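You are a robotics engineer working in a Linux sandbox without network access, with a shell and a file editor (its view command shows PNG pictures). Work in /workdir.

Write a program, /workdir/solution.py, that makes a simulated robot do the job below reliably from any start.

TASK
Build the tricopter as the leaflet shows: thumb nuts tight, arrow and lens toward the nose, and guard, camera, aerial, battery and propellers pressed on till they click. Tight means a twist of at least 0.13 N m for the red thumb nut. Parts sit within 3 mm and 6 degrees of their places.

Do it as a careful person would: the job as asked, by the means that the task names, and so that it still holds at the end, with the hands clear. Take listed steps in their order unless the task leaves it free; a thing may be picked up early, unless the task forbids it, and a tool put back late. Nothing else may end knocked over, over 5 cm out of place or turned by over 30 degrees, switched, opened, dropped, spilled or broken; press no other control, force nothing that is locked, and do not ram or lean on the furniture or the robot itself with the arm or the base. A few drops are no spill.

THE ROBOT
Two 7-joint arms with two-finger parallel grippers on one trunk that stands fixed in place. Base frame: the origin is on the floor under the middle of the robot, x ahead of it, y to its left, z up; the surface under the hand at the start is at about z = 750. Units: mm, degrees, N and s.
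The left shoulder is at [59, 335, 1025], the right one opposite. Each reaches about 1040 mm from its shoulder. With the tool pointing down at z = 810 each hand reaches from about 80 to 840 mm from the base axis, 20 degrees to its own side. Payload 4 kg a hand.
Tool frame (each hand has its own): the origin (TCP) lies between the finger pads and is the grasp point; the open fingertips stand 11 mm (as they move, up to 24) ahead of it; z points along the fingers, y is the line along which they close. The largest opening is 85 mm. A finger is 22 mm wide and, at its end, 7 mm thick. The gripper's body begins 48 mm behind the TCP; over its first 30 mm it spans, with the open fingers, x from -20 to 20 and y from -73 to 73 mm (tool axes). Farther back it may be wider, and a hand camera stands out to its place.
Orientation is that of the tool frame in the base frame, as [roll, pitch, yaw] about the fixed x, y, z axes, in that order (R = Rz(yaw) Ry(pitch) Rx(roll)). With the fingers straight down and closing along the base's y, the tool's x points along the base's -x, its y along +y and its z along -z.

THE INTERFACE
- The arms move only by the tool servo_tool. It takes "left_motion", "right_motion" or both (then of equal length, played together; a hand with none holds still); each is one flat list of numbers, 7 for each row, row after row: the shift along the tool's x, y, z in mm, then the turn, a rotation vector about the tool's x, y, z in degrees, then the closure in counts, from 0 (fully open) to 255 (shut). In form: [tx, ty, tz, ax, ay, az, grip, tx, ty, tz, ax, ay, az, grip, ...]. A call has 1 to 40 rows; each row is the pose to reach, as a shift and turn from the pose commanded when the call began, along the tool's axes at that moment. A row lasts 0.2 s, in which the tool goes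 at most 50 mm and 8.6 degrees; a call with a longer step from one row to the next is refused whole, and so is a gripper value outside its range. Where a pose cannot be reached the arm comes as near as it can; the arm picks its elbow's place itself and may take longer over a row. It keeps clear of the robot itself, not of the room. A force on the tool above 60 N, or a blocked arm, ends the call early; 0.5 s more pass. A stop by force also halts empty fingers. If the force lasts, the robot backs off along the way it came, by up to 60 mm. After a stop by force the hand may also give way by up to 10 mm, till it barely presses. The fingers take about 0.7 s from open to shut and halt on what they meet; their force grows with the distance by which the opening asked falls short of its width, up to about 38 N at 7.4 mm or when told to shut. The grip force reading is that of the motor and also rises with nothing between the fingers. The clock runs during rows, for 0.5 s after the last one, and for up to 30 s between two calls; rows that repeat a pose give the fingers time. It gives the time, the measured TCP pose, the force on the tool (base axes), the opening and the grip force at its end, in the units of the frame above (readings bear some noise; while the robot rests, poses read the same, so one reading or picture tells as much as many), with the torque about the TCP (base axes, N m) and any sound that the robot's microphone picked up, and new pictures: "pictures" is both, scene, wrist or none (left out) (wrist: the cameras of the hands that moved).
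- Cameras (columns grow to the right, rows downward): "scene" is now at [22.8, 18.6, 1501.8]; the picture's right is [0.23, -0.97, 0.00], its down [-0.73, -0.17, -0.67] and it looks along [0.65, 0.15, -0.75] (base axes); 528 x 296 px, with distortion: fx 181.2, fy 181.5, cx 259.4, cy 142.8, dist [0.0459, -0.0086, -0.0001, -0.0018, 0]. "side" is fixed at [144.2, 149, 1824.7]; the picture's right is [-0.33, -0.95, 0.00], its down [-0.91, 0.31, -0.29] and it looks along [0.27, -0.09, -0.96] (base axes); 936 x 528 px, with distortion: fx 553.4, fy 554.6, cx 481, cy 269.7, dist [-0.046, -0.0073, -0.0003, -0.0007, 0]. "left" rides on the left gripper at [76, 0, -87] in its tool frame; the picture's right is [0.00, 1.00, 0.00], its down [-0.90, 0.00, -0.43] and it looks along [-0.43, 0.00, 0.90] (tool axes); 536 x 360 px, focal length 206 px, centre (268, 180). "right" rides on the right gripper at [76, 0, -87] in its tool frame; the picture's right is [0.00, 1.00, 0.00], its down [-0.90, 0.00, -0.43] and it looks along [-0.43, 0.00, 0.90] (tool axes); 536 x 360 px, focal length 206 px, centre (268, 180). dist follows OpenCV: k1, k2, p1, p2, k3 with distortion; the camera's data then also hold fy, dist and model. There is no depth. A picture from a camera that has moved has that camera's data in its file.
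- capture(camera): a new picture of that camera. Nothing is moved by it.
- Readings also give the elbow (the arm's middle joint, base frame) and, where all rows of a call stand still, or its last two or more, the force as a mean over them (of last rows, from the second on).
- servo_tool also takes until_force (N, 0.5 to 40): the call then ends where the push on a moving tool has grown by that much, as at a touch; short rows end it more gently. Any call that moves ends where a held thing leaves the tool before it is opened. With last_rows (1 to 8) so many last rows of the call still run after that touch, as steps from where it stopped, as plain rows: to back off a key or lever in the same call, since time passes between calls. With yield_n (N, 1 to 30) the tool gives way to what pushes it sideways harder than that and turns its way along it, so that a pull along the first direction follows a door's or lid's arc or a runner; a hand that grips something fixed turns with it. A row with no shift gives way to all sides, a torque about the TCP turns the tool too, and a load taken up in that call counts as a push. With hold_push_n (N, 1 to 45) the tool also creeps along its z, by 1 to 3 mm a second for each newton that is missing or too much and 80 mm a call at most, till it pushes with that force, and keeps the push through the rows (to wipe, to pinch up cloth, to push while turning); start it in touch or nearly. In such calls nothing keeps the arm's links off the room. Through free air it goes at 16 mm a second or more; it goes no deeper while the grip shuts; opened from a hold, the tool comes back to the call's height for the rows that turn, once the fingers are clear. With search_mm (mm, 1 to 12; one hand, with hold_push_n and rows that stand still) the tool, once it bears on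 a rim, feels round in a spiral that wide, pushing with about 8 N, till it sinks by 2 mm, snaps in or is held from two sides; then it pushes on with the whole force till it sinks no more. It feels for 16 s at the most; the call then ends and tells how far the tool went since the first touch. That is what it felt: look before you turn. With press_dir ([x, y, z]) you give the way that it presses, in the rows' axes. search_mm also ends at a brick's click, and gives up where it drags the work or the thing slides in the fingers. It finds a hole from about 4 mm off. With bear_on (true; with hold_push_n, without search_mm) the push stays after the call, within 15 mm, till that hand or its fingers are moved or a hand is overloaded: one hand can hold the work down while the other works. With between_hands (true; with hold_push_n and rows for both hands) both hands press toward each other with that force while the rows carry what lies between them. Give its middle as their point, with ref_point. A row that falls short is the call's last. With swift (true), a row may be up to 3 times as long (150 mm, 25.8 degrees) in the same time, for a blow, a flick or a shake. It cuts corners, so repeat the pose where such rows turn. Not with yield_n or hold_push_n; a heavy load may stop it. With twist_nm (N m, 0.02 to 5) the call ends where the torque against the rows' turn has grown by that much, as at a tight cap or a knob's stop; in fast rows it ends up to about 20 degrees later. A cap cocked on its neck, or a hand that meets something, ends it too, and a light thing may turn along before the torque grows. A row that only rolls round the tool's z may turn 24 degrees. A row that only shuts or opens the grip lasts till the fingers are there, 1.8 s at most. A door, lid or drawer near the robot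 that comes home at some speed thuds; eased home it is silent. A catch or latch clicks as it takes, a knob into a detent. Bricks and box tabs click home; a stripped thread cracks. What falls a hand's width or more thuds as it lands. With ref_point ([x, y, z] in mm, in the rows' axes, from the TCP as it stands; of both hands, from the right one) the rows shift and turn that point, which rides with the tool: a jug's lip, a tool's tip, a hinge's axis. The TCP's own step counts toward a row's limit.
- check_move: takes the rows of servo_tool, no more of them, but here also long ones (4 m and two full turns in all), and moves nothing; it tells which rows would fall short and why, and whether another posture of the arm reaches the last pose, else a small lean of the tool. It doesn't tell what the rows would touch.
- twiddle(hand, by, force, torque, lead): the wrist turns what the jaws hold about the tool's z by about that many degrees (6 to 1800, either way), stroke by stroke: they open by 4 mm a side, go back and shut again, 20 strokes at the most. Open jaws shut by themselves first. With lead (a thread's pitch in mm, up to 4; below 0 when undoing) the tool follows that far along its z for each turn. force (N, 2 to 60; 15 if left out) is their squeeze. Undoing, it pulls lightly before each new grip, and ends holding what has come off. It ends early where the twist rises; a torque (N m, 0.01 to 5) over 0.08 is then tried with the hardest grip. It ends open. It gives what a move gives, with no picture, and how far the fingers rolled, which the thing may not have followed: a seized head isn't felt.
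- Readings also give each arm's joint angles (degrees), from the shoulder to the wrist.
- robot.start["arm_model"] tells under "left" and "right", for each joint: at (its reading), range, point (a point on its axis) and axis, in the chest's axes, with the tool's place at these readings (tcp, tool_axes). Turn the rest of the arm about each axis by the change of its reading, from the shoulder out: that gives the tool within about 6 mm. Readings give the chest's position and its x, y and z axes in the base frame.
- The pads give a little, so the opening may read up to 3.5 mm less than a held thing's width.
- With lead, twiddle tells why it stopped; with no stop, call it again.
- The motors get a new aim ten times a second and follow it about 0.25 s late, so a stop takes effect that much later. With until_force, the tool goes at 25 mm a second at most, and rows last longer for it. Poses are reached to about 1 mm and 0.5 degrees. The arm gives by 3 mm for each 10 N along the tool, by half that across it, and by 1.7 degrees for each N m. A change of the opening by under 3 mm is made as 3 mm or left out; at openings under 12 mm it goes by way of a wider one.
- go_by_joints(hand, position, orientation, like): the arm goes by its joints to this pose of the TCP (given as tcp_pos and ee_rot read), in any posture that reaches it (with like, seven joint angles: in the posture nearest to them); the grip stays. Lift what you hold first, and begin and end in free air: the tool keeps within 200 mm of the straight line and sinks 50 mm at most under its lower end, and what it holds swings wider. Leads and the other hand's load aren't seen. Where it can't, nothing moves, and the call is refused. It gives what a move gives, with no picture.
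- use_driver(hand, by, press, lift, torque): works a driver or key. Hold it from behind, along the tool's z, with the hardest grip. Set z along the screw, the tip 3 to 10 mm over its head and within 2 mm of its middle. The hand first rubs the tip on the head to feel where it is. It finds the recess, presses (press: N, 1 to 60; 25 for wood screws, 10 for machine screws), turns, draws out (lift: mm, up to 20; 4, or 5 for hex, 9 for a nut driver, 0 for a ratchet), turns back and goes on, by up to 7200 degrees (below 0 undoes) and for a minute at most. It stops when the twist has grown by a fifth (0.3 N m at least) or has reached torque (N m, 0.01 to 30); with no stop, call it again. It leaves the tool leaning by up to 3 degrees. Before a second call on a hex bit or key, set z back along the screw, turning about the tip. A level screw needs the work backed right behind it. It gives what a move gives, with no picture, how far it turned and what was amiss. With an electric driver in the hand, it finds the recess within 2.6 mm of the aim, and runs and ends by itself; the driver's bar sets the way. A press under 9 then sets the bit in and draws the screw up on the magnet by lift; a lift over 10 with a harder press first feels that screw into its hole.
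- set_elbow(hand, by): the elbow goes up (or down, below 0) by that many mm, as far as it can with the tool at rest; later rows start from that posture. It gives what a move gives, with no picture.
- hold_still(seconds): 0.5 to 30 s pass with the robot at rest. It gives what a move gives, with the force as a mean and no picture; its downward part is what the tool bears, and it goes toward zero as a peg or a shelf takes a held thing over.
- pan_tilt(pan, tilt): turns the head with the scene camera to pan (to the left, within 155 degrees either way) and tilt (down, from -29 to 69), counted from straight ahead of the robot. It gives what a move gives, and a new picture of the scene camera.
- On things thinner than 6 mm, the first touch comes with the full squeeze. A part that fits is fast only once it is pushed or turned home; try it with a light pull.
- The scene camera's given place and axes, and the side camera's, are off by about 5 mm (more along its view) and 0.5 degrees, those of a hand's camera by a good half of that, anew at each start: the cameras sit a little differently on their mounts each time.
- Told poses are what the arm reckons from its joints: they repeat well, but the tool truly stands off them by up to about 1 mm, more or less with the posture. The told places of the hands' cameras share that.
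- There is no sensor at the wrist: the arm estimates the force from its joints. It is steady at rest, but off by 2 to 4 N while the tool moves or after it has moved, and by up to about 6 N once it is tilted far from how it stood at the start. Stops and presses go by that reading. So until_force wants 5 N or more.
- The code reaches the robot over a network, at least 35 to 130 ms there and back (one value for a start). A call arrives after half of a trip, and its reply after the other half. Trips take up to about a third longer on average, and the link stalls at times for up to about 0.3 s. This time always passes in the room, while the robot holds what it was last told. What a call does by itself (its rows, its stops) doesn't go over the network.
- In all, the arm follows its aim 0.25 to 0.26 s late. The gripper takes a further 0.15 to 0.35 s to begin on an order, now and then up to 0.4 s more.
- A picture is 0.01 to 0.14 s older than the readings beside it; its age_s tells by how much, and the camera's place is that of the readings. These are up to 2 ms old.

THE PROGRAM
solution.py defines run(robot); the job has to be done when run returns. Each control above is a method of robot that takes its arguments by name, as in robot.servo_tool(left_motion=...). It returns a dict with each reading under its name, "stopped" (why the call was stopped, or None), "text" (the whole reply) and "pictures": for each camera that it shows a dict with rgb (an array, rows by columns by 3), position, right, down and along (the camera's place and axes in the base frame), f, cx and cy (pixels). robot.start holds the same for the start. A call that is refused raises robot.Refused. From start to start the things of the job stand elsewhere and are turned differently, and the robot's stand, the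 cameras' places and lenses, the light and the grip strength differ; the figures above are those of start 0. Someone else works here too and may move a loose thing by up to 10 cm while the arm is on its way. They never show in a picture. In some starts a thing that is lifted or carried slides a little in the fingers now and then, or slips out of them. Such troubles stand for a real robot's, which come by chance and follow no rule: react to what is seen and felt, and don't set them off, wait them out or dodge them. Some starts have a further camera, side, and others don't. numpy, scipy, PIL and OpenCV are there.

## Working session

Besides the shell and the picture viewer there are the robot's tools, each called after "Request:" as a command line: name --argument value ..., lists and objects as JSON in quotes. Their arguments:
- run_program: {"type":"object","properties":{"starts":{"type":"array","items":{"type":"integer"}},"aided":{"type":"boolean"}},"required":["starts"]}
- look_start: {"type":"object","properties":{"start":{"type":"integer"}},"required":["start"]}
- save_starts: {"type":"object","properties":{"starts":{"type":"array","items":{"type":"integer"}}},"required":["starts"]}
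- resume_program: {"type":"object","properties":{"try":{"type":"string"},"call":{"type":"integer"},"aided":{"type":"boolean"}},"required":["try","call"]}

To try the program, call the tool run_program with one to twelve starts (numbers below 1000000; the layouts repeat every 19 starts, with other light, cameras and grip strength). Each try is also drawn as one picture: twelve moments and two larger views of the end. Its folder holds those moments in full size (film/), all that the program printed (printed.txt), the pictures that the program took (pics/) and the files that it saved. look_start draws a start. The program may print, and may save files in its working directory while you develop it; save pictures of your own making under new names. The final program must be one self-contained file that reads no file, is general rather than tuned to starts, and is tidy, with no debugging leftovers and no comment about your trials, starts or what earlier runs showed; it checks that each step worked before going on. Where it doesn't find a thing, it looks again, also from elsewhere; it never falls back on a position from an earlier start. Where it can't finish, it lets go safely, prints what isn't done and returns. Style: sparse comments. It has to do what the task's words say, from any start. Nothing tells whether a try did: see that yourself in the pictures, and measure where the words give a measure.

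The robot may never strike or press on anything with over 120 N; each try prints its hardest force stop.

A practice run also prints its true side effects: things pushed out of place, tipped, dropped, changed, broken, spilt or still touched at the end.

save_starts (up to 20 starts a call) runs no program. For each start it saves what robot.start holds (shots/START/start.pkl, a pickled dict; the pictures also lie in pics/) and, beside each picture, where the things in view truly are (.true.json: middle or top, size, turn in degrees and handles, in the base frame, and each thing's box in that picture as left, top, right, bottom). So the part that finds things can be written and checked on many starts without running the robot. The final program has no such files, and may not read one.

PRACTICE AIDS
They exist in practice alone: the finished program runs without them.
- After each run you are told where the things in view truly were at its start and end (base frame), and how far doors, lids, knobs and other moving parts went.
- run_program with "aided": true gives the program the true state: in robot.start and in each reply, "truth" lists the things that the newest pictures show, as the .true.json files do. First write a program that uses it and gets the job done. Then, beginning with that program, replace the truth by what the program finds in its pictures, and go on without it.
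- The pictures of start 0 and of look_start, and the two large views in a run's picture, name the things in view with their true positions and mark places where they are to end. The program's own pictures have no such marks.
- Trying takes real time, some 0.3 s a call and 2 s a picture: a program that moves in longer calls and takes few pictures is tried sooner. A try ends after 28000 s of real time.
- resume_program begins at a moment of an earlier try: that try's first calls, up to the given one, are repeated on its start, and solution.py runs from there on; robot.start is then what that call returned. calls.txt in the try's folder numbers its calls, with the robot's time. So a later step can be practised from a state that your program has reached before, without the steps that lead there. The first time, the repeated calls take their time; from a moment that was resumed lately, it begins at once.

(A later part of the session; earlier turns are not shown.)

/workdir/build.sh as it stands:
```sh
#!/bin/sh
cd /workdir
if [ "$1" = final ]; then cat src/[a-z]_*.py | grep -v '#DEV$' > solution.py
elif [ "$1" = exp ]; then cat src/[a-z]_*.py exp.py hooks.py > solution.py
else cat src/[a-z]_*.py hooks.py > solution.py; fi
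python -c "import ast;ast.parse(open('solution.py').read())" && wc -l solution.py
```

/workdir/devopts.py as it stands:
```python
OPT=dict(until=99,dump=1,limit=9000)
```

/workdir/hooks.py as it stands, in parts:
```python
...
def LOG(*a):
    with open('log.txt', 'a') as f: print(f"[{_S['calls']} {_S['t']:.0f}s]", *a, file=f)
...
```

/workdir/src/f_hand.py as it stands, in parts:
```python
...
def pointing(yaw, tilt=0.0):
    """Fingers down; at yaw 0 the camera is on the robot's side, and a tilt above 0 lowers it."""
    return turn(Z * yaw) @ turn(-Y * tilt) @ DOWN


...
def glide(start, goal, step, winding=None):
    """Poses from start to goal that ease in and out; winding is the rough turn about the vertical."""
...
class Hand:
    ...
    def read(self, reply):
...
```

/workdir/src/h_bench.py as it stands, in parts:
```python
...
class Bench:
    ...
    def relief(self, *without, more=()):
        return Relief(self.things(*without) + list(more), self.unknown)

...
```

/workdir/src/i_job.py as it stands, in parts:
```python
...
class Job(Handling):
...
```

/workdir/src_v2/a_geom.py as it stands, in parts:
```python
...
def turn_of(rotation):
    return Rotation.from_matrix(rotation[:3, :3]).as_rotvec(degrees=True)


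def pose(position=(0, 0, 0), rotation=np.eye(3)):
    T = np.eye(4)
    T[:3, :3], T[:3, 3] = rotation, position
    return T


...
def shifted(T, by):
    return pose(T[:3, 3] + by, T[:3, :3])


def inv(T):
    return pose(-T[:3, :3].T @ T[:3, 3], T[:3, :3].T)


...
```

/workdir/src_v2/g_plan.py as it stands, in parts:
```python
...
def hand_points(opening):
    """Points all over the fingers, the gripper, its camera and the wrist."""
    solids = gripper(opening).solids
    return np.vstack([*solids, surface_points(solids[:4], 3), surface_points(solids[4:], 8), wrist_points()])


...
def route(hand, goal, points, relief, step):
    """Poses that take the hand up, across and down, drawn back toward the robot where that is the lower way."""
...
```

```bash
cd /workdir && cat hooks.py dev.py t11.py t20.py t19.py; cat exp.py | head -50; cat lg.sh; free -m; nproc
```

```text
import pickle, glob, os, time, sys, traceback
np.set_printoptions(legacy='1.25', precision=2, suppress=True, linewidth=200)
_S = dict(t=0, n=0, calls=0, job=None, t0=time.time())
exec(open('/workdir/devopts.py').read())
def LOG(*a):
    with open('log.txt', 'a') as f: print(f"[{_S['calls']} {_S['t']:.0f}s]", *a, file=f)
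def SAY(hand):
    return ' | '.join(l[:260] for l in hand.reply['text'].split('\n') if not l.startswith(('left_', 'right_', 'chest', 'head', 't:', 'left joints', 'right joints', 'stopped')))[:700]
def SHOW(tag, view, items, others=()):
    sc = 3
    raw = cv2.resize((np.clip(view.rgb / 2, 0, 1) ** 0.7 * 255).astype(np.uint8)[:, :, ::-1], None, fx=sc, fy=sc, interpolation=cv2.INTER_CUBIC)
    for shape, T in items:
        P, px, n, inks = outline_in(view, shape, T, list(others) + [(s, U, 1) for s, U in items if s is not shape])
        if not len(P): continue
        off, m = find_edges(view, px, n, inks, 1.5)
        for p, o, mm in zip(px, off, m):
            cv2.circle(raw, tuple(np.rint(((p + 0.5) * sc - 0.5) * 16).astype(int)), 14, (0, 255, 0) if mm > 0.2 and abs(o) < 0.8 else (255, 0, 255), -1, cv2.LINE_AA, 4)
    c = view.project(apply(items[-1][1], items[-1][0].centre)); c = np.clip((c + 0.5) * sc, 0, view.size * sc)
    im = np.ascontiguousarray(cv2.getRectSubPix(raw, (600, 480), tuple(np.rint(c) - 0.5))[::-1, ::-1])
    _S['n'] += 1; name = f"v{_S['n']:03d}_{_S['calls']}_{tag}"
    cv2.putText(im, name, (3, 16), 0, 0.6, (0, 255, 255), 1); cv2.imwrite(name + '.jpg', im)
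    if OPT.get('dump'):
        pickle.dump(dict(rgb=np.float16(view.rgb), ceiling=view.ceiling, camera=view.camera, lens=view.lens, blockers=[(_name(s), T, m) for s, T, m in view.blockers],
                         items=[(_name(s), T) for s, T in items], others=[(_name(s), T, m) for s, T, m in others]), open(name + '.pkl', 'wb'))
def _name(s):
    for k in (FRAME, BLOCK, *KINDS):
        if k.shape is s: return k.name
    if s is LEAFLET: return 'leaflet'
    if len(s.solids) == 11: return float(round(2 * s.solids[0][:, 1].__abs__().min() * 2) / 2)
    return 'frame'
_SEATS = [s for st in STEPS for s in st]
def CHECKPOINT(job):
    st = dict(frame=job.frame, leaflet=job.leaflet, surveys=job.surveys, unknown=np.packbits(job.unknown), calls=_S['calls'],
              parts=[(p.kind.name, p.T, p.seat and p.seat.name, {k: v for k, v in vars(p).items() if k not in ('kind', 'T', 'seat')}) for p in job.parts],
              hands=[(h.mount, h.grip, h.shoulder, h.frame) for h in job.hands])
    key = '%.1f_%.0f_%.0f' % (_S['t'], *_S.get('key', (0, 0)))
    pickle.dump(st, open(f'state_{key}.pkl', 'wb')); LOG('CHECKPOINT', sum(bool(p.seat) for p in job.parts), 'real', round(time.time() - _S['t0']))
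    if sum(bool(p.seat) for p in job.parts) >= OPT.get('until', 99) or time.time() - _S['t0'] > OPT.get('limit', 7200) or os.path.exists('/workdir/STOP'): raise SystemExit
def RESUME(job):
    r = job.robot.start
    if r['t'] > 0:
        _S['t'] = r['t']
        fs = [f for f in glob.glob('/workdir/runs/%s/state_*.pkl' % OPT['from'])]
        f = min(fs, key=lambda f: abs(float(os.path.basename(f).split('_')[1]) - r['t']) if 'call' not in OPT else abs(pickle.load(open(f, 'rb'))['calls'] - OPT['call']))
        st = pickle.load(open(f, 'rb')); _S['calls'] = st['calls']; LOG('resumed', f, r['t'])
        job.frame, job.leaflet, job.surveys = st['frame'], st['leaflet'], st.get('surveys', 1)
        job.parts += [Part(BLOCK, T) for T in st.get('blocks', [])]
        job.unknown = np.unpackbits(st['unknown'])[:np.prod(Relief.SIZE)].reshape(Relief.SIZE) > 0
        for k, T, seat, extra in st['parts']:
            p = Part(next(x for x in (BLOCK, *KINDS) if x.name == k), T); p.seat = seat and next(s for s in _SEATS if s.name == seat); vars(p).update(extra); job.parts.append(p)
            if 'blocks' in st and p.seat: p.T[2, 3] = job.frame[2, 3] + p.seat.T[2, 3]
        for h, v in zip(job.hands, st['hands']): h.mount, h.grip, h.shoulder, h.frame = (*v, job.frame)[:4]
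    return job
class _Robot:
    def __init__(s, r):
        s.r = r; s.Refused = r.Refused; s.start = dict(r.start)
        if 'arm_model' not in s.start:
            s0 = pickle.load(open('/workdir/shots/0/start.pkl', 'rb'))
            for k in ('arm_model', 'chest position', 'chest axes'): s.start.setdefault(k, s0[k])
    def __getattr__(s, n):
        def call(**kw):
            out = getattr(s.r, n)(**kw); _S['calls'] += 1; _S['t'] = out.get('t', _S['t'])
            with open('replies.txt', 'a') as f: print('==', _S['calls'], n, {k: (len(v) // 7 if k.endswith('motion') else v) for k, v in kw.items()}, '\n' + out['text'], file=f)
            return out
        return call
_run = run
def run(robot):
    try: _run(_Robot(robot))
    except SystemExit: pass
    except Exception: LOG(traceback.format_exc()); print(traceback.format_exc()[-600:])
import sys,glob,json,pickle,time
from scipy.optimize import least_squares
for _f in sorted(glob.glob('/workdir/src/[a-z]_*.py')): exec(compile(open(_f).read(),_f,'exec'))
import util
from mont import mont
np.set_printoptions(precision=2,suppress=True,linewidth=160)
NOM=pose([76.29,0,-87.14],np.array([[0,-0.90267,-0.43036],[1,0,0],[0,-0.43036,0.90267]]))
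def cam_of(c):
    U,_,V=np.linalg.svd(np.stack([c['right'],c['down'],c['along']],1));return pose(c['position'],U@V)
def draw(view,items,sc=3,box=None,others=(),gamma=0.8):
    im=(np.clip(view.rgb/2,0,1)**gamma*255).astype(np.uint8)[:,:,::-1]
    im=cv2.resize(im,None,fx=sc,fy=sc,interpolation=cv2.INTER_CUBIC)
    for shape,T in items:
        P,px,n,inks=outline_in(view,shape,T,others)
        if not len(P):continue
        off,m=find_edges(view,px,n,inks,1.5)
        for p,o,mm in zip(px,off,m):
            cv2.circle(im,tuple(np.rint(((p+0.5)*sc-0.5)*16).astype(int)),14,(0,255,0) if mm>0.2 and abs(o)<0.8 else (255,0,255),-1,cv2.LINE_AA,4)
    if box is not None:
        c,h=box;c=(np.asarray(c)+0.5)*sc;im=cv2.getRectSubPix(im,(int(2*h*sc),int(2*h*sc)),tuple(np.rint(c)-0.5))
    return im
def geofit(build,params,free,groups,iters=(3,2,1.5,1.5),verbose=True):
    """groups: list of (T, [views], slack); refines the named params together with the poses."""
    params=dict(params);counts=[];orig=Shape.count
    def mk(p,rec=False):
        it=iter(counts)
        def cnt(self,l):
            if rec: counts.append(orig(self,l));return counts[-1]
            return next(it)
        Shape.count=cnt;s=build(**p);Shape.count=orig;return s
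    s=mk(params,True);Ts=[g[0] for g in groups];p0=dict(params)
    for reach in iters:
        s=mk(params);D=[(mk({**params,k:params[k]+0.02}).edges-s.edges)/0.02 for k in free]
        rows=[];o=[];m=[];n=len(free)+6*len(groups)
        for gi,(T0,views,slack) in enumerate(groups):
            T=Ts[gi]
            for v in views:
                P,px,nr,inks,idx=outline_in(v,s,T)
                if not len(P):continue
                off,me=find_edges(v,px,nr,inks,reach)
                gain=np.stack([((v.project(P+0.01*a)-px)*nr).sum(1)/0.01 for a in (X,Y,Z)],1)
                J=np.zeros((len(P),n))
                for k,d in enumerate(D):
                    J[:,k]=((d[idx,:3]@T[:3,:3].T)*gain).sum(1)+d[idx,16]*np.sign(s.edges[idx,16])*norm(gain)
                J[:,len(free)+6*gi:len(free)+6*gi+6]=np.c_[gain,np.radians(np.cross(P-T[:3,3],gain))]
                rows.append(J);o.append(off);m.append(me)
        J=np.vstack(rows);o=np.concatenate(o);m=np.concatenate(m)
        K=np.diag(1/np.r_[np.full(len(free),1.5),np.concatenate([g[2] for g in groups])]**2)
        dr=np.r_[[params[k]-p0[k] for k in free],np.concatenate([np.r_[T[:3,3]-g[0][:3,3],turn_of(T[:3,:3]@g[0][:3,:3].T)] for T,g in zip(Ts,groups)])]
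        st=np.zeros(n)
        for w in (reach,reach/2,reach/3,reach/3):
            W=m/(1+((o-J@st)/w)**2)**2;H=J.T@(J*W[:,None])+K;st=np.linalg.solve(H,J.T@(W*o)-K@dr)
        for k,name in enumerate(free):params[name]+=st[k]
        for gi in range(len(groups)):
            x=st[len(free)+6*gi:][:6];Ts[gi]=pose(Ts[gi][:3,3]+x[:3],turn(x[3:])@Ts[gi][:3,:3])
    sd=np.sqrt(np.diag(np.linalg.inv(H)))*0.5
    if verbose:print(' '.join(f'{k}={params[k]:.2f}({sd[i]:.2f})' for i,k in enumerate(free)),'inl',np.mean((m>0.2)&(abs(o-J@st)<0.7)).round(2))
    return params,Ts
LENS=np.array([206.5,267.5,179.5])
def views0(tag,hand=None):
    M=pickle.load(open('/workdir/mount0.pkl','rb'));out=[]
    for l in util.loadlog('/workdir/runs/004_start0'):
        if l['tag']==tag and hand in(None,l['hand']):
            tool=cam_of(l)@inv(NOM);out.append(View(l['rgb'],tool@M[l['hand']],LENS,[(gripper(85),tool,2.)]))
    return out
def crops(V,P,h,sc,items=(),cols=3,out='/tmp/a.png'):
    ims=[draw(v,items if isinstance(items,(list,tuple)) else items(i),sc,(v.project(np.array(P,float)),h))[::-1,::-1] for i,v in enumerate(V)]
    if out: mont(ims,out,cols,1,flip=False)
    return ims
def survey(st,calibrated=False):
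    f=glob.glob(f'/workdir/runs/00[56]_start{st}/survey.pkl')[0];out=[]
    for l in pickle.load(open(f,'rb')):
        c=cam_of(l['pic']);tool=c@inv(NOM)
        v=View(l['pic']['rgb'],c,LENS,[(gripper(85),tool,2.)]);v.hand=l['hand'];v.tool=tool;v.raw=l['pic']['rgb'];out.append(v)
    return out
def truth(st):
    out={}
    for f in glob.glob(f'/workdir/shots/{st}/pics/*.true.json'):
        d=json.load(open(f));d=d if isinstance(d,list) else d.get('things',d)
        for t in d: out[(t['name'],tuple(t['centre']))]=t
    return list(out.values())
def survey2(st):
    M,F,L=pickle.load(open('/workdir/sv.pkl','rb'))[st];V=survey(st)
    for v in V: v.camera=v.tool@M[v.hand]
    return V,F,L
TN={'motor arm':'motor arm','clamp plate':'clamp plate','thumb nut':'red thumb nut','sleeve':'damper sleeve','board':'flight board','guard':'board guard','aerial':'stub aerial','camera':'small camera','battery':'flight battery','propeller':'green propeller'}
def _shape(n):
    if isinstance(n,float):return gripper(n)
    return {'leaflet':LEAFLET,'block':BLOCK.shape,**{k.name:k.shape for k in (FRAME,BLOCK,*KINDS)}}[n]
def dump(run,n):
    f=glob.glob(f'/workdir/runs/{run}*/v{n:03d}_*.pkl')[0];d=pickle.load(open(f,'rb'))
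    v=View(np.zeros((360,536,3)),d['camera'],d['lens'],[(_shape(s),T,m) for s,T,m in d['blockers']]);v.rgb=np.float32(d['rgb'])
    return v,[(_shape(s),T) for s,T in d['items']],[(_shape(s),T,m) for s,T,m in d['others']]
def LOG(*a):pass
def SHOW(*a):pass
def load_dump(f):
    d=pickle.load(open(f,'rb'))
    v=View(np.zeros((360,536,3)),d['camera'],d['lens'],[(_shape(s),T,m) for s,T,m in d['blockers']]);v.rgb=np.float32(d['rgb']);v.ceiling=d.get('ceiling',np.maximum(v.rgb.max((0,1))*0.97,1.2));v.name=f[5:-4]
    return v,[(_shape(s),T) for s,T in d['items']],[(_shape(s),T,m) for s,T,m in d['others']]
def index(runs=('016',)):
    import os
    c='/tmp/index.pkl';I=pickle.load(open(c,'rb')) if os.path.exists(c) else {}
    fs=sorted(sum((glob.glob(f'runs/{r}*/v*.pkl') for r in runs),[]))
    for f in fs:
        if f not in I: I[f]=pickle.load(open(f,'rb'))['items'][-1][0]
    pickle.dump(I,open(c,'wb'));return {f:I[f] for f in fs}
def dumps(kind,tags,runs=('016',)):
    return [f for f,k in index(runs).items() if k==kind.name and f[:-4].split('_')[-1] in tags]
def run_survey(run,first=0):
    d=f'runs/{run}';st=min((pickle.load(open(f,'rb')) for f in glob.glob(d+'/state_*.pkl')),key=lambda s:s['calls'])
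    V=[]
    for f in sorted(glob.glob(d+'/pics/*_left.json')+glob.glob(d+'/pics/*_right.json')):
        n=int(f.split('/')[-1].split('_')[0])
        if n<=first or len(V)>=6: continue
        c=json.load(open(f));tool=cam_of(c)@inv(MOUNT);rgb=cv2.imread(f[:-4]+'png')[:,:,::-1]
        V.append(View(rgb,tool@st['hands']['right' in f][0],np.array([c['f'],c['cx']-.5,c['cy']-.5]),[(gripper(85),tool,2.)]))
    return V,st
exec(open('dev.py').read())
res=pickle.load(open('found.pkl','rb'));ims=[]
class Rb:
    def __init__(s,st):s.start=pickle.load(open(f'shots/{st}/start.pkl','rb'))
def mk(st):
    V,F,L=survey2(st);j=Job(Rb(st));j.frame,j.leaflet=F,L
    j.parts=[Part(k,T) for k in KINDS for T,_ in res[st,k.name]];B=j.loose(BOARD)[0].T;j.parts.append(Part(BLOCK,flat(*B[:2,3],750,yaw_of(B))));j.examine=lambda p:True
    j.unknown=clutter(V,j.things());return j
for st in map(int,sys.argv[1:]):
    j=mk(st);log=[];t0=time.time()
    def desc(m):
        a,b=m.start@m.grasp,m.goal@m.grasp
        return f"{m.hand.name[0]}{m.cost:.1f}"+''.join(f"/{np.degrees(np.arcsin(-x[2,0])):.0f}" for x in (a,b) if abs(a[2,0])+abs(b[2,0])>0.1)
    def fetch(p,m):
        m.hand.load=p
        for h in j.hands:h.T=h.parking
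        m.hand.T=np.eye(4);return True
    def fit(h,m,seat): p=h.load;h.load=None;p.T=m.goal;p.seat=seat;p.fast=not seat.click;log.append(p.kind.name[:3]+' '+desc(m))
    def shift(p,m): p.T=m.goal;log.append('**SHIFT '+p.kind.name+' '+desc(m)+str(m.goal[:2,3].round()))
    def ph(p):
        c,h,T=j.plan_press(p);p.fast=True;log.append(f'P{h.name[0]}{c:.1f}')
    j.press_home=ph
    j.fetch,j.fit,j.shift=fetch,fit,shift;CHECKPOINT=lambda j:0
    h0=j.relief().height
    def rec(t):raise SystemError(str(t))
    j.recover=rec
    try:j.build()
    except SystemError as e:log.append('!!!!!'+str(e))
    print(st,round(time.time()-t0),', '.join(log),flush=True)
    im=np.dstack([np.clip((h0-750)*8,0,255),np.clip((j.relief().height-750)*8,0,255),j.unknown*120]).astype(np.uint8)[::-1,::-1];ims.append(cv2.resize(im,None,fx=0.4,fy=0.4))
mont(ims,'/tmp/a.png',3,1,flip=False)
from dev import *
class Rb:
    def __init__(s,st):s.start=pickle.load(open(f'shots/{st}/start.pkl','rb'))
H={n:Hand(Rb(0),n) for n in('left','right')}
def j5(h,T):
    ahead=T[:3,2];span=T[:3,3]-309.5*ahead-h.shoulder;stretch,out=norm(span),unit(span)
    along=min((stretch**2+420.7**2-314.5**2)/(2*stretch),420.7);fore=unit(span-out*along-unit(Z-out*out[2])*np.sqrt(420.7**2-along**2))
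    hinge=np.cross(ahead,fore);n=unit(np.cross(out,Z))
    return np.degrees(np.arctan2(np.cross(n,hinge)@fore,n@hinge))
rows=pickle.load(open('/tmp/post.pkl','rb'));last=None
for r in rows:
    if r[9]>20 or abs(r[8])>75:
        key=(r[0],r[2],round(r[9]/10),round(r[5]/15))
        if key!=last: print(r[0],r[1],r[2][0],'st %.0f bend %.0f roll %.0f'%r[3:6],'j5 %.0f'%j5(H[r[2]],r[10]),r[6][4:],'sw %.0f tilt %.0f'%r[8:10],r[10][:3,3].round(),'SHORT'*r[11])
        last=key
from dev import *
import re
class Rb:
    def __init__(s,st):s.start=pickle.load(open(f'shots/{st}/start.pkl','rb'))
H={n:Hand(Rb(0),n) for n in('left','right')}
print({n:(h.shoulder,Rb(0).start['arm_model'][n]['range']) for n,h in H.items()})
rows=[]
for d in sorted(sum((glob.glob('runs/'+a+'*') for a in sys.argv[1:]),[])):
    for blk in open(d+'/replies.txt').read().split('== ')[1:]:
        n='left' if 'left_motion' in blk else 'right'
        g=lambda k:np.array(eval(re.search(n+'_'+k+r': (\[.*?\])',blk).group(1)))
        try:T=pose(g('tcp_pos'),Rotation.from_euler('xyz',g('ee_rot'),degrees=True).as_matrix());j=g('joint angles');e=g('elbow')
        except Exception: continue
        h=H[n];st,b,r=h.posture(T)
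        span=T[:3,3]-309.5*T[:3,2]-h.shoulder;out=unit(span);up=unit(Z-out*out[2]);ev=e-h.shoulder;sw=np.degrees(np.arctan2(np.cross(up,ev)@out,up@ev))*h.side
        rows.append((d[5:],int(blk.split()[0]),n,st,b,r,j,e,sw,180-lean_of(T),T,'out of reach' in blk))
pickle.dump(rows,open('/tmp/post.pkl','wb'))
A=np.array([(r[3],r[4],r[5],r[6][5],r[6][6],r[7][2],r[8],r[9],r[6][4]) for r in rows])
print(len(A),'elbow z pct',np.percentile(A[:,5],[0,0.1,1,5,50]),'swivel',np.percentile(A[:,6],[0,1,10,50,90,99,100]))
last=None
for r in rows:
    if (r[7][2]<1000 or r[11] or abs(r[6][6])>168 or abs(r[6][4])>160) and (r[0],r[1]-1)!=last: print(r[0],r[1],r[2][0],'st %.0f bend %.0f roll %.0f'%r[3:6],r[6],'elbow',r[7][2],'sw %.0f tilt %.0f'%r[8:10],r[10][:3,3].round(),'SHORT'*r[11])
    if (r[7][2]<1000 or abs(r[6][6])>168 or abs(r[6][4])>160): last=(r[0],r[1])

def st(hand, tag, goal):
    r = hand.reply; n = hand.name
    tr = [(t['centre'], t['yaw'], t['tilt']) for t in r.get('truth') or [] if 'nut' in t['name'] and norm(np.array(t['centre'][:2]) - goal[:2, 3]) < 8]
    LOG('  ', tag, 'err', hand.T[:3, 3] - goal[:3, 3], 'f', hand.force, 'tq', r[n + '_wrist_torque'][2], 'op', hand.opening, r[n + '_gripper_force'], 'yaw', round(lean_and_yaw(hand.T)[1], 1), (hand.stopped or '')[:50], SAY(hand), tr)

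def screw_down(self, hand, home):
    width, yaw = hand.opening, lean_and_yaw(hand.T)[1] + 30
    centre, height = (home @ hand.held)[:2, 3], hand.T[2, 3] - home[2, 3]
    nut, hand.load, turned, firm = hand.load, None, 0, 0
    for sweep in [150] + [180] * 13:
        turned += sweep
        advance = np.clip(height, 0, PITCH * sweep / 360)
        if turned < 2100:
            hand.roll(sweep, 20, advance)
        else:
            for k in range(36):
                hand.send([(0, 0, 0, 0, 0, 5)], look=k % 2 == 1)
                st(hand, f'step {turned - 180 + 5 * k + 5}', home)
        hand.set_fingers(width + 8, look=True)
        st(hand, f'open {turned}', home)
        height -= advance
        hand.roll(-180, 20)
        hand.go(pose((*centre, home[2, 3] + height), pointing(yaw)), 3, rest=0)
        hand.set_fingers(0)
    # deep grip, fingers closing along the wall
    hand.set_fingers(width + 8)
    radial = heading(centre - self.frame[:2, 3])
    mid = yaw - 90 + wrap(radial - (yaw - 90), 180)
    for depth in (0, 4.5, 4.5, 4.5, 4.5):
        hand.go(pose((*centre, home[2, 3]), pointing(mid + 18)), 3)
        hand.go(pose((*centre, home[2, 3] - depth), pointing(mid + 18)), 3, until_force=8)
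        hand.set_fingers(0)
        st(hand, f'deep {depth}', home)
        for k in range(9):
            hand.send([(0, 0, 0, 0, 0, 4)], look=k % 2 == 0)
            st(hand, f'  step', home)
        hand.set_fingers(width + 8, look=True)
        st(hand, f'open', home)
    raise SystemExit
Job.screw_down = screw_down
_check = Job.check_hold
def check_hold(self, hand):
    with contextlib.suppress(Slid): _check(self, hand)
Job.check_hold = check_hold
#!/bin/sh
# lg.sh RUN call0 call1
awk -v a=$2 -v b=$3 '{n=substr($1,2)+0; if (n>=a && n<=b) print}' /workdir/runs/$1/log.txt | sed 's/stopped in row \([0-9]*\) ([a-z]* hand): the force on the tool change[d ]*/STOP\1 /; s/stopped in row [0-9]* ([a-z]* hand): it sank and bears again, or is held from two sides; the com[m]*/SANK/; s/the [a-z]* tool went since the first touch/went/' | cut -c1-${4:-190}
               total        used        free      shared  buff/cache   available
Mem:            3984         358        3138          13         718        3625
Swap:              0           0           0
2
```

```bash
cd /workdir && ./lg.sh 018_start27 404 440; awk '/^== 41[01] /,/^== 412 /' runs/018_start27/replies.txt | cut -c1-400 | head -60; ls runs/018_start27 | grep -v '^v\|^state' ; cat runs/018_start27/printed.txt | tail -20
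```

```text
[404 990s]  seated 0.77 1.0 160 [ 1.08  0.42  0.22 -0.39  0.32 -0.05] [0.57 0.4  0.82]
[404 990s] CHECKPOINT 13 real 2063
[404 990s] fetch aerial right cost 4.9 tip [-3.  0. 22.] at [468.01 -88.46 756.64]
[405 998s] relocate aerial [0.91] 0.95 moved [ 0.57 -0.37 -0.11] -10.3 z 756.53
[408 1003s]  shut: op 12.9 of 13.2 err [-0.42  0.46 -0.11] f [0.9 0.5 2.1] 39.8
[408 1003s]  taken 0.93 0.85 47 [-0.21  0.16  0.    0.01 -0.   -0.03]
[410 1016s] TROUBLE Trouble the right hand fell short on its way (None)
[411 1019s] TROUBLE Lost the aerial slipped
[415 1039s] perched 0.01 [-1.15 -0.69 -0.76 -0.26 -0.27  0.18]
[415 1039s] examine aerial [(0.83, array([  7.12,  32.56, -31.21]), -90, 90)]
[415 1039s] CHECKPOINT 13 real 2130
[415 1039s] fetch aerial right cost 4.0 tip [ 3.  0. 22.] at [398.45 -32.86 756.73]
[416 1046s] relocate aerial [0.7] 0.79 moved [ 0.19  0.11 -0.18] 0.8 z 756.55
[419 1051s]  shut: op 12.9 of 13.2 err [-0.2   0.28 -0.46] f [1.2 1.3 1.3] 40.0
[419 1051s]  taken 0.59 1.0 54 [-0.35  0.09 -0.    0.04  0.02  0.12]
[420 1058s]  hold 0.68 55 [-0.08  0.05 -0.1   0.02  0.08  0.06] free 0.7 [ 0.57  0.03 -0.04  0.1   1.16  0.1 ] op 12.9
[422 1063s]  set down [0.98 0.44 2.08] None [-2.   0.3  6.3]
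[424 1066s] relocate aerial [0.59, 0.59, 0.5] 0.59 moved [ 1.31 -1.06  0.04] -0.0 z 750.04
[424 1066s] CHECKPOINT 13 real 2170
[424 1066s] fetch aerial right cost 0.2 tip [ 0.  0. 23.] at [621.31 -11.06 750.04]
[425 1073s] relocate aerial [0.57, 0.59, 0.5] 0.79 moved [-0.35  0.29  0.  ] 1.9 z 750.04
[428 1080s]  shut: op 12.9 of 13.2 err [ 0.45  0.28 -0.43] f [1.3 0.4 0.3] 39.8
[428 1080s]  taken 0.85 0.49 57 [ 0.2  -0.12  0.04 -0.04 -0.04  0.  ]
[429 1085s]  hold 0.79 58 [-0.07 -0.07 -0.   -0.02 -0.11  0.  ] free 0.79 [-0.21 -0.08 -0.52 -0.02 -1.12 -0.  ] op 12.9
[429 1085s]  frame 0.7 359 [ 0.45  0.33 -0.   -0.04  0.    0.01] [0.2  0.13 0.3  0.15]
[429 1085s]  off [0.58 0.39 0.48] [0.2  0.17 0.39]
[431 1090s]  insert aerial err [0.27 0.17 1.77] [0.1 0.2 6.4]  
[432 1093s]  press 25 went [ 0.1  0.5 -1.2] [0.4 1.1 1.2] STOP9 heard: snap True
[432 1093s]  done aerial err [0.37 0.67 0.57] clicked True tight False
[434 1096s]  seated 0.81 0.39 111 [-0.1  -0.47  0.23  0.11 -0.16 -0.02] [0.34 0.66 1.45]
[434 1096s] CHECKPOINT 14 real 2232
[439 1117s] perched 0.84 [-1.74 -0.54  0.06 -0.87  1.06 -0.31]
[439 1117s] examine camera [(0.87, array([-1.39, -0.31,  0.14]), 0, 0)]
[439 1117s] fetch camera left cost 0.9 tip [0. 0. 9.] at [433.06 151.29 750.24]
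== 410 servo_tool {'right_motion': 27, 'pictures': 'none'} 
t: 1016.1
left_tcp_pos: [419.9, 400.3, 950.0]
left_ee_rot: [180.0, 0.0, -119.9]
left_wrist_force: [0.6, 0.5, 0.0]
left_wrist_torque: [-0.15, 0.15, 0.05]
left_opening: 17.3
left_gripper_force: 0.0
left_joint angles: [37.7, 22.9, 66.1, 110.6, -23.8, 61.8, 158.2]
left_elbow: [200.0, 234.0, 1410.1]
right_tcp_pos: [406.0, -87.4, 820.6]
right_ee_rot: [164.3, 36.8, -105.0]
right_wrist_force: [1.8, 1.8, -0.3]
right_wrist_torque: [-0.34, 0.23, 0.24]
right_opening: 12.9
right_gripper_force: 39.4
right_joint angles: [-22.8, 118.8, -130.4, 117.6, 89.8, 98.8, 175.2]
right_elbow: [396.0, -488.0, 826.1]
right hand out of reach, approached as far as the arm can: row 26 (row 26: joint 7 at its end (1 is at the shoulder); short by 1.0 mm and 6.0 degrees)
right joints allow a turn about the tool's z of: [350.0, 0.0]
chest position: [-0.1, -0.0, 1024.7]
chest axes: [[1.0, 0.0, 0.0], [0.0, 1.0, 0.0], [0.0, 0.0, 1.0]]
head pan, tilt: [12.3, 53.3]
== 411 servo_tool {'right_motion': 23, 'pictures': 'none'} 
t: 1019.3
left_tcp_pos: [420.0, 400.3, 950.0]
left_ee_rot: [180.0, 0.0, -119.9]
left_wrist_force: [0.7, 0.6, 0.1]
left_wrist_torque: [-0.15, 0.15, 0.04]
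left_opening: 17.3
left_gripper_force: 0.0
left_joint angles: [37.7, 22.9, 66.1, 110.6, -23.8, 61.8, 158.2]
left_elbow: [200.0, 234.0, 1410.1]
right_tcp_pos: [413.4, -89.7, 817.5]
right_ee_rot: [142.0, -12.8, -176.6]
right_wrist_force: [1.0, 1.5, -0.2]
right_wrist_torque: [-0.13, 0.25, 0.18]
right_opening: 0.0
right_gripper_force: 31.9
right_joint angles: [-30.4, 106.0, -111.8, 110.0, 77.1, 81.6, 101.0]
right_elbow: [403.2, -548.0, 914.1]
right joints allow a turn about the tool's z of: [360.0, -70.0]
chest position: [-0.1, -0.0, 1024.7]
chest axes: [[1.0, -0.0001, -0.0001], [0.0001, 1.0, 0.0], [0.0001, 0.0, 1.0]]
head pan, tilt: [12.3, 53.3]
stopped in row 12 (right hand): the held thing left the tool; the commanded pose is now the measured one
== 412 servo_tool {'right_motion': 25, 'pictures': 'wrist'} 
calls.txt
film
film.png
log.txt
pics
printed.txt
replies.txt
solution.py
the right hand fell short on its way (None)
the aerial slipped
the propeller slid in the fingers
the tricopter is built
```

```bash
cd /workdir && ./lg.sh 018_start36 370 400 | grep -v "stroke\|twist" ; ./lg.sh 018_start35 465 482; ./lg.sh 018_start30 150 182; awk '/^== 39[23] /,/^== 394 /' runs/018_start36/replies.txt | grep -v "^left\|^chest\|^head" | cut -c1-400 | head -40;  awk '/^== 480 /,/^== 481 /' runs/018_start35/replies.txt | grep -v "^chest\|^head" | cut -c1-500
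```

```text
[371 916s] perched 0.78 [ 0.23 -0.27 -0.03 -0.3  -0.1   0.12]
[371 916s] examine board [(0.79, array([ 0.23, -0.27, -0.04]), 0, 0)]
[371 916s] fetch board right cost 1.6 tip [3. 0. 0.] at [ 724.99 -232.    759.94]
[372 926s] relocate board [0.92] 0.93 moved [ 0.27 -0.27  0.09] 0.0 z 760.03
[375 931s]  shut: op 42.0 of 42 err [0.19 0.47 0.91] f [-0.8  1.5  1.1] 32.2
[375 931s]  taken 0.96 1.0 222 [-0.55 -0.38 -0.08 -0.04 -0.03  0.18]
[376 936s]  hold 0.89 222 [-0.06 -0.06 -0.07 -0.01  0.04  0.05] free 0.89 [ 0.06 -0.06 -0.25 -0.17  0.53  0.04] op 42.0
[376 936s]  frame 0.88 237 [-0.22 -0.26  0.22  0.01 -0.01  0.22] [0.18 0.13 0.25 0.12]
[376 936s]  off [-0.49  0.29 -0.4 ] [-0.1  -0.01  0.45]
[378 942s]  insert board err [0.31 0.13 0.16] [-0.5  1.6  3. ]  
[378 942s]  done board err [0.31 0.13 0.16] clicked False tight False
[380 946s]  seated 0.91 0.97 225 [ 0.42  0.05  0.85 -0.64 -0.11  0.29] [0.25 0.12 0.74]
[380 946s] CHECKPOINT 12 real 1924
[380 946s] fetch guard right cost 2.5 tip [0.  0.  6.5] at [ 638.96 -329.94  749.69]
[381 950s] relocate guard [0.84] 0.84 moved [ 0.74 -0.44 -0.25] 0.2 z 749.44
[384 956s]  shut: op 45.2 of 45.1 err [-0.78  0.03  0.18] f [-0.4  0.1  0.4] 32.2
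[384 956s]  taken 0.74 1.0 135 [-0.43 -0.12  0.07 -0.01  0.1  -0.23]
[385 961s]  hold 0.81 135 [-0.16 -0.16  0.11  0.    0.13 -0.28] free 0.81 [-0.69 -0.14  0.74 -0.26 -0.17 -0.57] op 45.2
[385 961s]  frame 0.82 179 [ 0.22  0.19 -0.3   0.   -0.01  0.11] [0.21 0.16 0.28 0.13]
[385 961s]  off [-0.19 -0.4   0.55] [-0.02  0.06 -0.13]
[387 966s]  insert guard err [0.19 0.29 1.72] [-0.9  0.4  4.8]  
[388 969s]  press 25 went [ 0.2 -0.1 -1.3] [-0.4 -0.4  0.4] STOP9 heard: snap True
[388 969s]  done guard err [0.39 0.19 0.42] clicked True tight False
[390 972s]  seated 0.73 1.0 160 [-0.02 -0.44  0.26  0.18  0.57  0.06] [0.57 0.38 0.81]
[390 972s] CHECKPOINT 13 real 1983
[390 972s] fetch aerial right cost 6.0 tip [-6.  0. 16.] at [744.8  -62.79 756.62]
[393 988s] TROUBLE Trouble the right hand fell short on its way (None)
[465 1195s]  press 30 went [ 0.1  0.5 -1. ] [-0.6 -0.8  2. ] STOP12 heard: snap True
[466 1197s] CHECKPOINT 17 real 2492
[466 1197s] fetch propeller left cost 1.2 tip [0. 0. 3.] at [ 365.16 -150.2   749.75]
[468 1207s] relocate propeller [0.86] 0.86 moved [-0.47 -0.52  0.01] -0.2 z 749.76
[471 1212s]  shut: op 12.9 of 12.8 err [-0.38  0.01  0.55] f [ 2.5 -0.4  0.8] 36.9
[471 1212s]  taken 0.71 1.0 94 [0.21 0.02 0.02 0.   0.01 0.1 ]
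[472 1217s]  hold 0.64 93 [ 0.    0.04  0.01 -0.01  0.   -0.13] free 0.63 [ 0.36  0.16 -1.05 -0.09  0.47 -0.39] op 12.9
[472 1217s]  arm 0.72 134 [ 0.25  0.16 -0.01  0.   -0.01  0.6 ] [0.35 0.42 0.48 0.2  0.2  0.28]
[472 1217s]  off [-0.04 -1.17 -0.3 ] [0.2  0.23 0.55]
[473 1219s]  hold 0.7 93 [ 0.01  0.05  0.06 -0.    0.05 -0.05] free 0.76 [ 0.05 -0.01  0.22 -0.44  0.56  0.16] op 12.9
[473 1219s]  arm 0.71 137 [-0.02  0.16 -0.02  0.   -0.01  0.33] [0.31 0.4  0.48 0.2  0.2  0.27]
[473 1219s]  off [-0.19  0.23  0.98] [-0.31  0.16  0.17]
[474 1221s]  hold 0.74 93 [-0.02  0.02 -0.01 -0.    0.   -0.04] free 0.76 [-0.15  0.04  0.13 -0.2  -0.12 -0.05] op 12.9
[474 1221s]  arm 0.75 144 [ 0.1   0.17 -0.02  0.   -0.01  0.12] [0.3  0.42 0.48 0.2  0.2  0.27]
[474 1221s]  off [-0.22 -0.16 -0.61] [ 0.32 -0.25 -0.28]
[476 1226s]  insert tail propeller err [-0.37  0.21  1.99] [2.3 0.8 2.7] STOP12 
[477 1228s]  press 25 went [ 0.1  0.  -1. ] [1.6 0.1 0.6] STOP8 heard: snap True
[477 1228s]  done tail propeller err [-0.27  0.21  0.99] clicked True tight False
[479 1232s]  seated 0.84 1.0 140 [ 0.11 -0.26  0.08 -0.77 -0.49  0.21] [0.59 0.23 1.2 ]
[479 1232s] CHECKPOINT 18 real 2561
[479 1232s] fetch propeller left cost 1.5 tip [0. 0. 3.] at [ 363.28 -285.7   749.55]
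[480 1235s] TROUBLE Trouble the left hand fell short on its way (None)
[152 438s]   stroke 2310 err [ 0.77 -1.11 -0.11] f [-1.8 -0.9  0.3] op 22.8 j7 96.1 None 
[153 440s]    twist -0.09
[157 447s]   stroke 2400 err [ 0.57 -1.11 -0.11] f [-0.2  0.2  0.1] op 22.8 j7 97.2 None 
[158 448s]    twist 0.08
[162 456s]   stroke 2490 err [ 0.67 -0.31 -0.71] f [-1.1 -1.4 -0.3] op 22.8 j7 98.0 None 
[163 458s]    twist 0.1
[167 464s]   stroke 2580 err [ 0.57 -2.81  3.09] f [-1.   0.2  0.2] op 0.0 j7 22.2 stopped in row 2 (left hand): the held thing left the tool; the commanded pose is now the measured one 
[168 465s]    twist 0.1
[172 472s]   stroke 2670 err [ 0.67 -2.21  2.89] f [-0.7  0.2  0.6] op 0.0 j7 20.9 stopped in row 2 (left hand): the held thing left the tool; the commanded pose is now the measured one 
[173 474s]    twist 0.0
[178 484s] TROUBLE Lost a thumb nut did not take
[182 502s] perched 0.8 [-0.48  1.35 -4.67  1.39  0.16 -0.82]
[182 502s] examine thumb nut [(0.8, array([-0.48,  1.35, -4.67]), -1, 1)]
[182 502s] CHECKPOINT 4 real 1116
[182 502s] fetch thumb nut left cost 1.7 tip [ 0.  0. 10.] at [550.69  43.81 765.44]
== 392 servo_tool {'right_motion': 24, 'pictures': 'none'} 
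t: 987.1
right_tcp_pos: [698.1, -74.6, 822.0]
right_ee_rot: [-132.6, -18.9, -35.9]
right_wrist_force: [-1.0, 2.2, 0.7]
right_wrist_torque: [-0.29, -0.14, -0.31]
right_opening: 21.7
right_gripper_force: 0.0
right_joint angles: [-12.6, 59.1, -42.9, 102.4, 159.5, 19.0, 176.5]
right_elbow: [409.1, -414.9, 1243.9]
right joints allow a turn about the tool's z of: [360.0, -20.0]
== 393 servo_tool {'right_motion': 16, 'pictures': 'wrist'} 
t: 988.3
right_tcp_pos: [702.2, -75.8, 823.4]
right_ee_rot: [-136.2, -32.0, -24.2]
right_wrist_force: [-0.4, 1.7, 1.9]
right_wrist_torque: [-0.27, -0.03, -0.12]
right_opening: 21.7
right_gripper_force: 0.0
right_joint angles: [-10.4, 57.8, -37.9, 103.2, 174.4, 20.6, 176.4]
right_elbow: [407.0, -401.1, 1251.9]
right hand out of reach, approached as far as the arm can: row 3 (row 3: joint 5, 7 at its end (1 is at the shoulder); short by 3.0 mm and 4.0 degrees)
right joints allow a turn about the tool's z of: [360.0, 0.0]
== 394 servo_tool {'right_motion': 27, 'pictures': 'none'} 
== 480 servo_tool {'left_motion': 15, 'pictures': 'wrist'} 
t: 1234.7
left_tcp_pos: [363.1, -274.4, 818.8]
left_ee_rot: [-179.8, 0.0, 9.6]
left_wrist_force: [1.4, -0.3, 1.4]
left_wrist_torque: [-0.02, 0.05, 0.05]
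left_opening: 20.7
left_gripper_force: 0.1
left_joint angles: [81.3, 72.1, 66.5, 44.6, -60.7, 87.5, -50.9]
left_elbow: [129.8, -66.1, 1149.1]
left hand out of reach, approached as far as the arm can: row 9 (row 9: the arm would meet the other arm; short by 10.0 mm and 0.0 degrees)
right_tcp_pos: [421.0, -399.9, 950.9]
right_ee_rot: [-179.9, -0.1, 120.1]
right_wrist_force: [1.2, -0.6, -0.4]
right_wrist_torque: [0.24, 0.31, -0.04]
right_opening: 0.0
right_gripper_force: 29.3
right_joint angles: [-57.7, 65.2, -108.5, 107.1, 60.4, 98.8, 64.2]
right_elbow: [250.9, -658.0, 1207.1]
left joints allow a turn about the tool's z of: [240.0, -50.0]
== 481 servo_tool {'left_motion': 20, 'pictures': 'wrist'} 
```

```bash
cd /workdir && cat > exp.py <<'E'

def _chk(hand, poses):
    gaps = [inv(hand.T) @ T for T in poses]
    out = hand.robot.check_move(**{hand.name + '_motion': [float(v) for g in gaps for v in (*g[:3, 3], *turn_of(g), hand.grip)]})
    LOG('CHECK', len(poses), {k: v for k, v in out.items() if k != 'pictures'})
def cross(self, hand, goal, look=False):
    points = hand_points(round(hand.opening))
    poses = route(hand, goal, points, self.relief(), 40) + [goal]
    _chk(hand, poses[::-1][::2][::-1])
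    _chk(hand, poses[::-1][::5][::-1])
    _chk(hand, [goal])
    _chk(hand, [shifted(hand.T, Z * 20)])
    _chk(hand, [shifted(hand.T, Z * 20), pose((1200, 0, 900), hand.T[:3, :3]), hand.T])
    left = self.hands[0]
    _chk(left, glide(left.T, pose((363, -285, 820), pointing(189)), 60))
    LOG(self.robot.start['arm_model'])
    _cross(self, hand, hand.parking)
    LOG(hand.joints, hand.reply['right_elbow'])
    hand.read(self.robot.set_elbow(hand='right', by=300))
    LOG(hand.reply['text'])
    hand.read(self.robot.go_by_joints(hand='right', position=[484.3, -246.3, 1061.9], orientation=[180, 0, -180], like=[-28.8, 29.6, -65.6, 81.9, 26.9, 85.4, 144.0]))
    LOG(hand.reply['text'])
    raise SystemExit
_cross = Job.cross
Job.cross = cross
E
echo "OPT=dict(until=99,dump=1,call=390);OPT['from']='018_start36'" > devopts.py; ./build.sh exp
```

```text
1952 solution.py
```

Request:
resume_program --try "018_start36" --call 390

```text
start 36: the program ran to its end; ended at 995 s after 18 calls; force stops 0; side effects: none; picture: runs/019_start36/film.png
truly, at the start (base frame, mm): motor arm middle [500.0, 298.0, 768.0], turned 177.0 degrees; motor arm middle [413.0, 104.0, 768.0], turned -96.0 degrees; motor arm middle [548.0, 179.0, 768.0], turned -144.0 degrees; clamp plate middle [669.0, 223.0, 756.0], turned -178.0 degrees; damper sleeve middle [736.0, 84.0, 756.0], turned 116.0 degrees; damper sleeve middle [634.0, 140.0, 756.0], turned 38.0 degrees; damper sleeve middle [692.0, -391.0, 756.0], turned -9.0 degrees; damper sleeve middle [428.0, -167.0, 756.0], turned -69.0 degrees; flight board middle [725.0, -232.0, 764.0], turned -122.0 degrees; red thumb nut middle [383.0, -110.0, 757.0], turned 171.0 degrees; red thumb nut middle [426.0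, 203.0, 757.0], turned -54.0 degrees; red thumb nut middle [727.0, -161.0, 757.0], turned -22.0 degrees; board guard middle [639.0, -330.0, 760.0], turned -139.0 degrees; small camera middle [499.0, -153.0, 760.0], turned 139.0 degrees; flight battery middle [422.0, -243.0, 759.0], turned 154.0 degrees; stub aerial middle [731.0, -74.0, 756.0], turned -143.0 degrees
truly, at the end (base frame, mm): motor arm middle [485.0, -20.0, 768.0], turned 180.0 degrees; motor arm middle [551.0, -85.0, 768.0], turned -89.0 degrees; motor arm middle [550.0, 45.0, 768.0], turned 90.0 degrees; clamp plate middle [542.0, -21.0, 768.0], turned -90.0 degrees; damper sleeve middle [592.0, -36.0, 760.0], turned 113.0 degrees; damper sleeve middle [625.0, -5.0, 760.0], turned 28.0 degrees; damper sleeve middle [593.0, -4.0, 760.0], turned 5.0 degrees; damper sleeve middle [625.0, -37.0, 760.0], turned -39.0 degrees; flight board middle [609.0, -21.0, 770.0], turned -90.0 degrees; red thumb nut middle [551.0, 17.0, 773.0], turned 127.0 degrees; red thumb nut middle [551.0, -57.0, 773.0], turned -127.0 degrees; red thumb nut middle [514.0, -20.0, 773.0], turned -52.0 degrees; board guard middle [609.0, -20.0, 779.0], turned -180.0 degrees; small camera middle [499.0, -153.0, 760.0], turned 139.0 degrees; flight battery middle [422.0, -243.0, 759.0], turned 154.0 degrees; stub aerial middle [731.0, -74.0, 756.0], turned -143.0 degrees
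```

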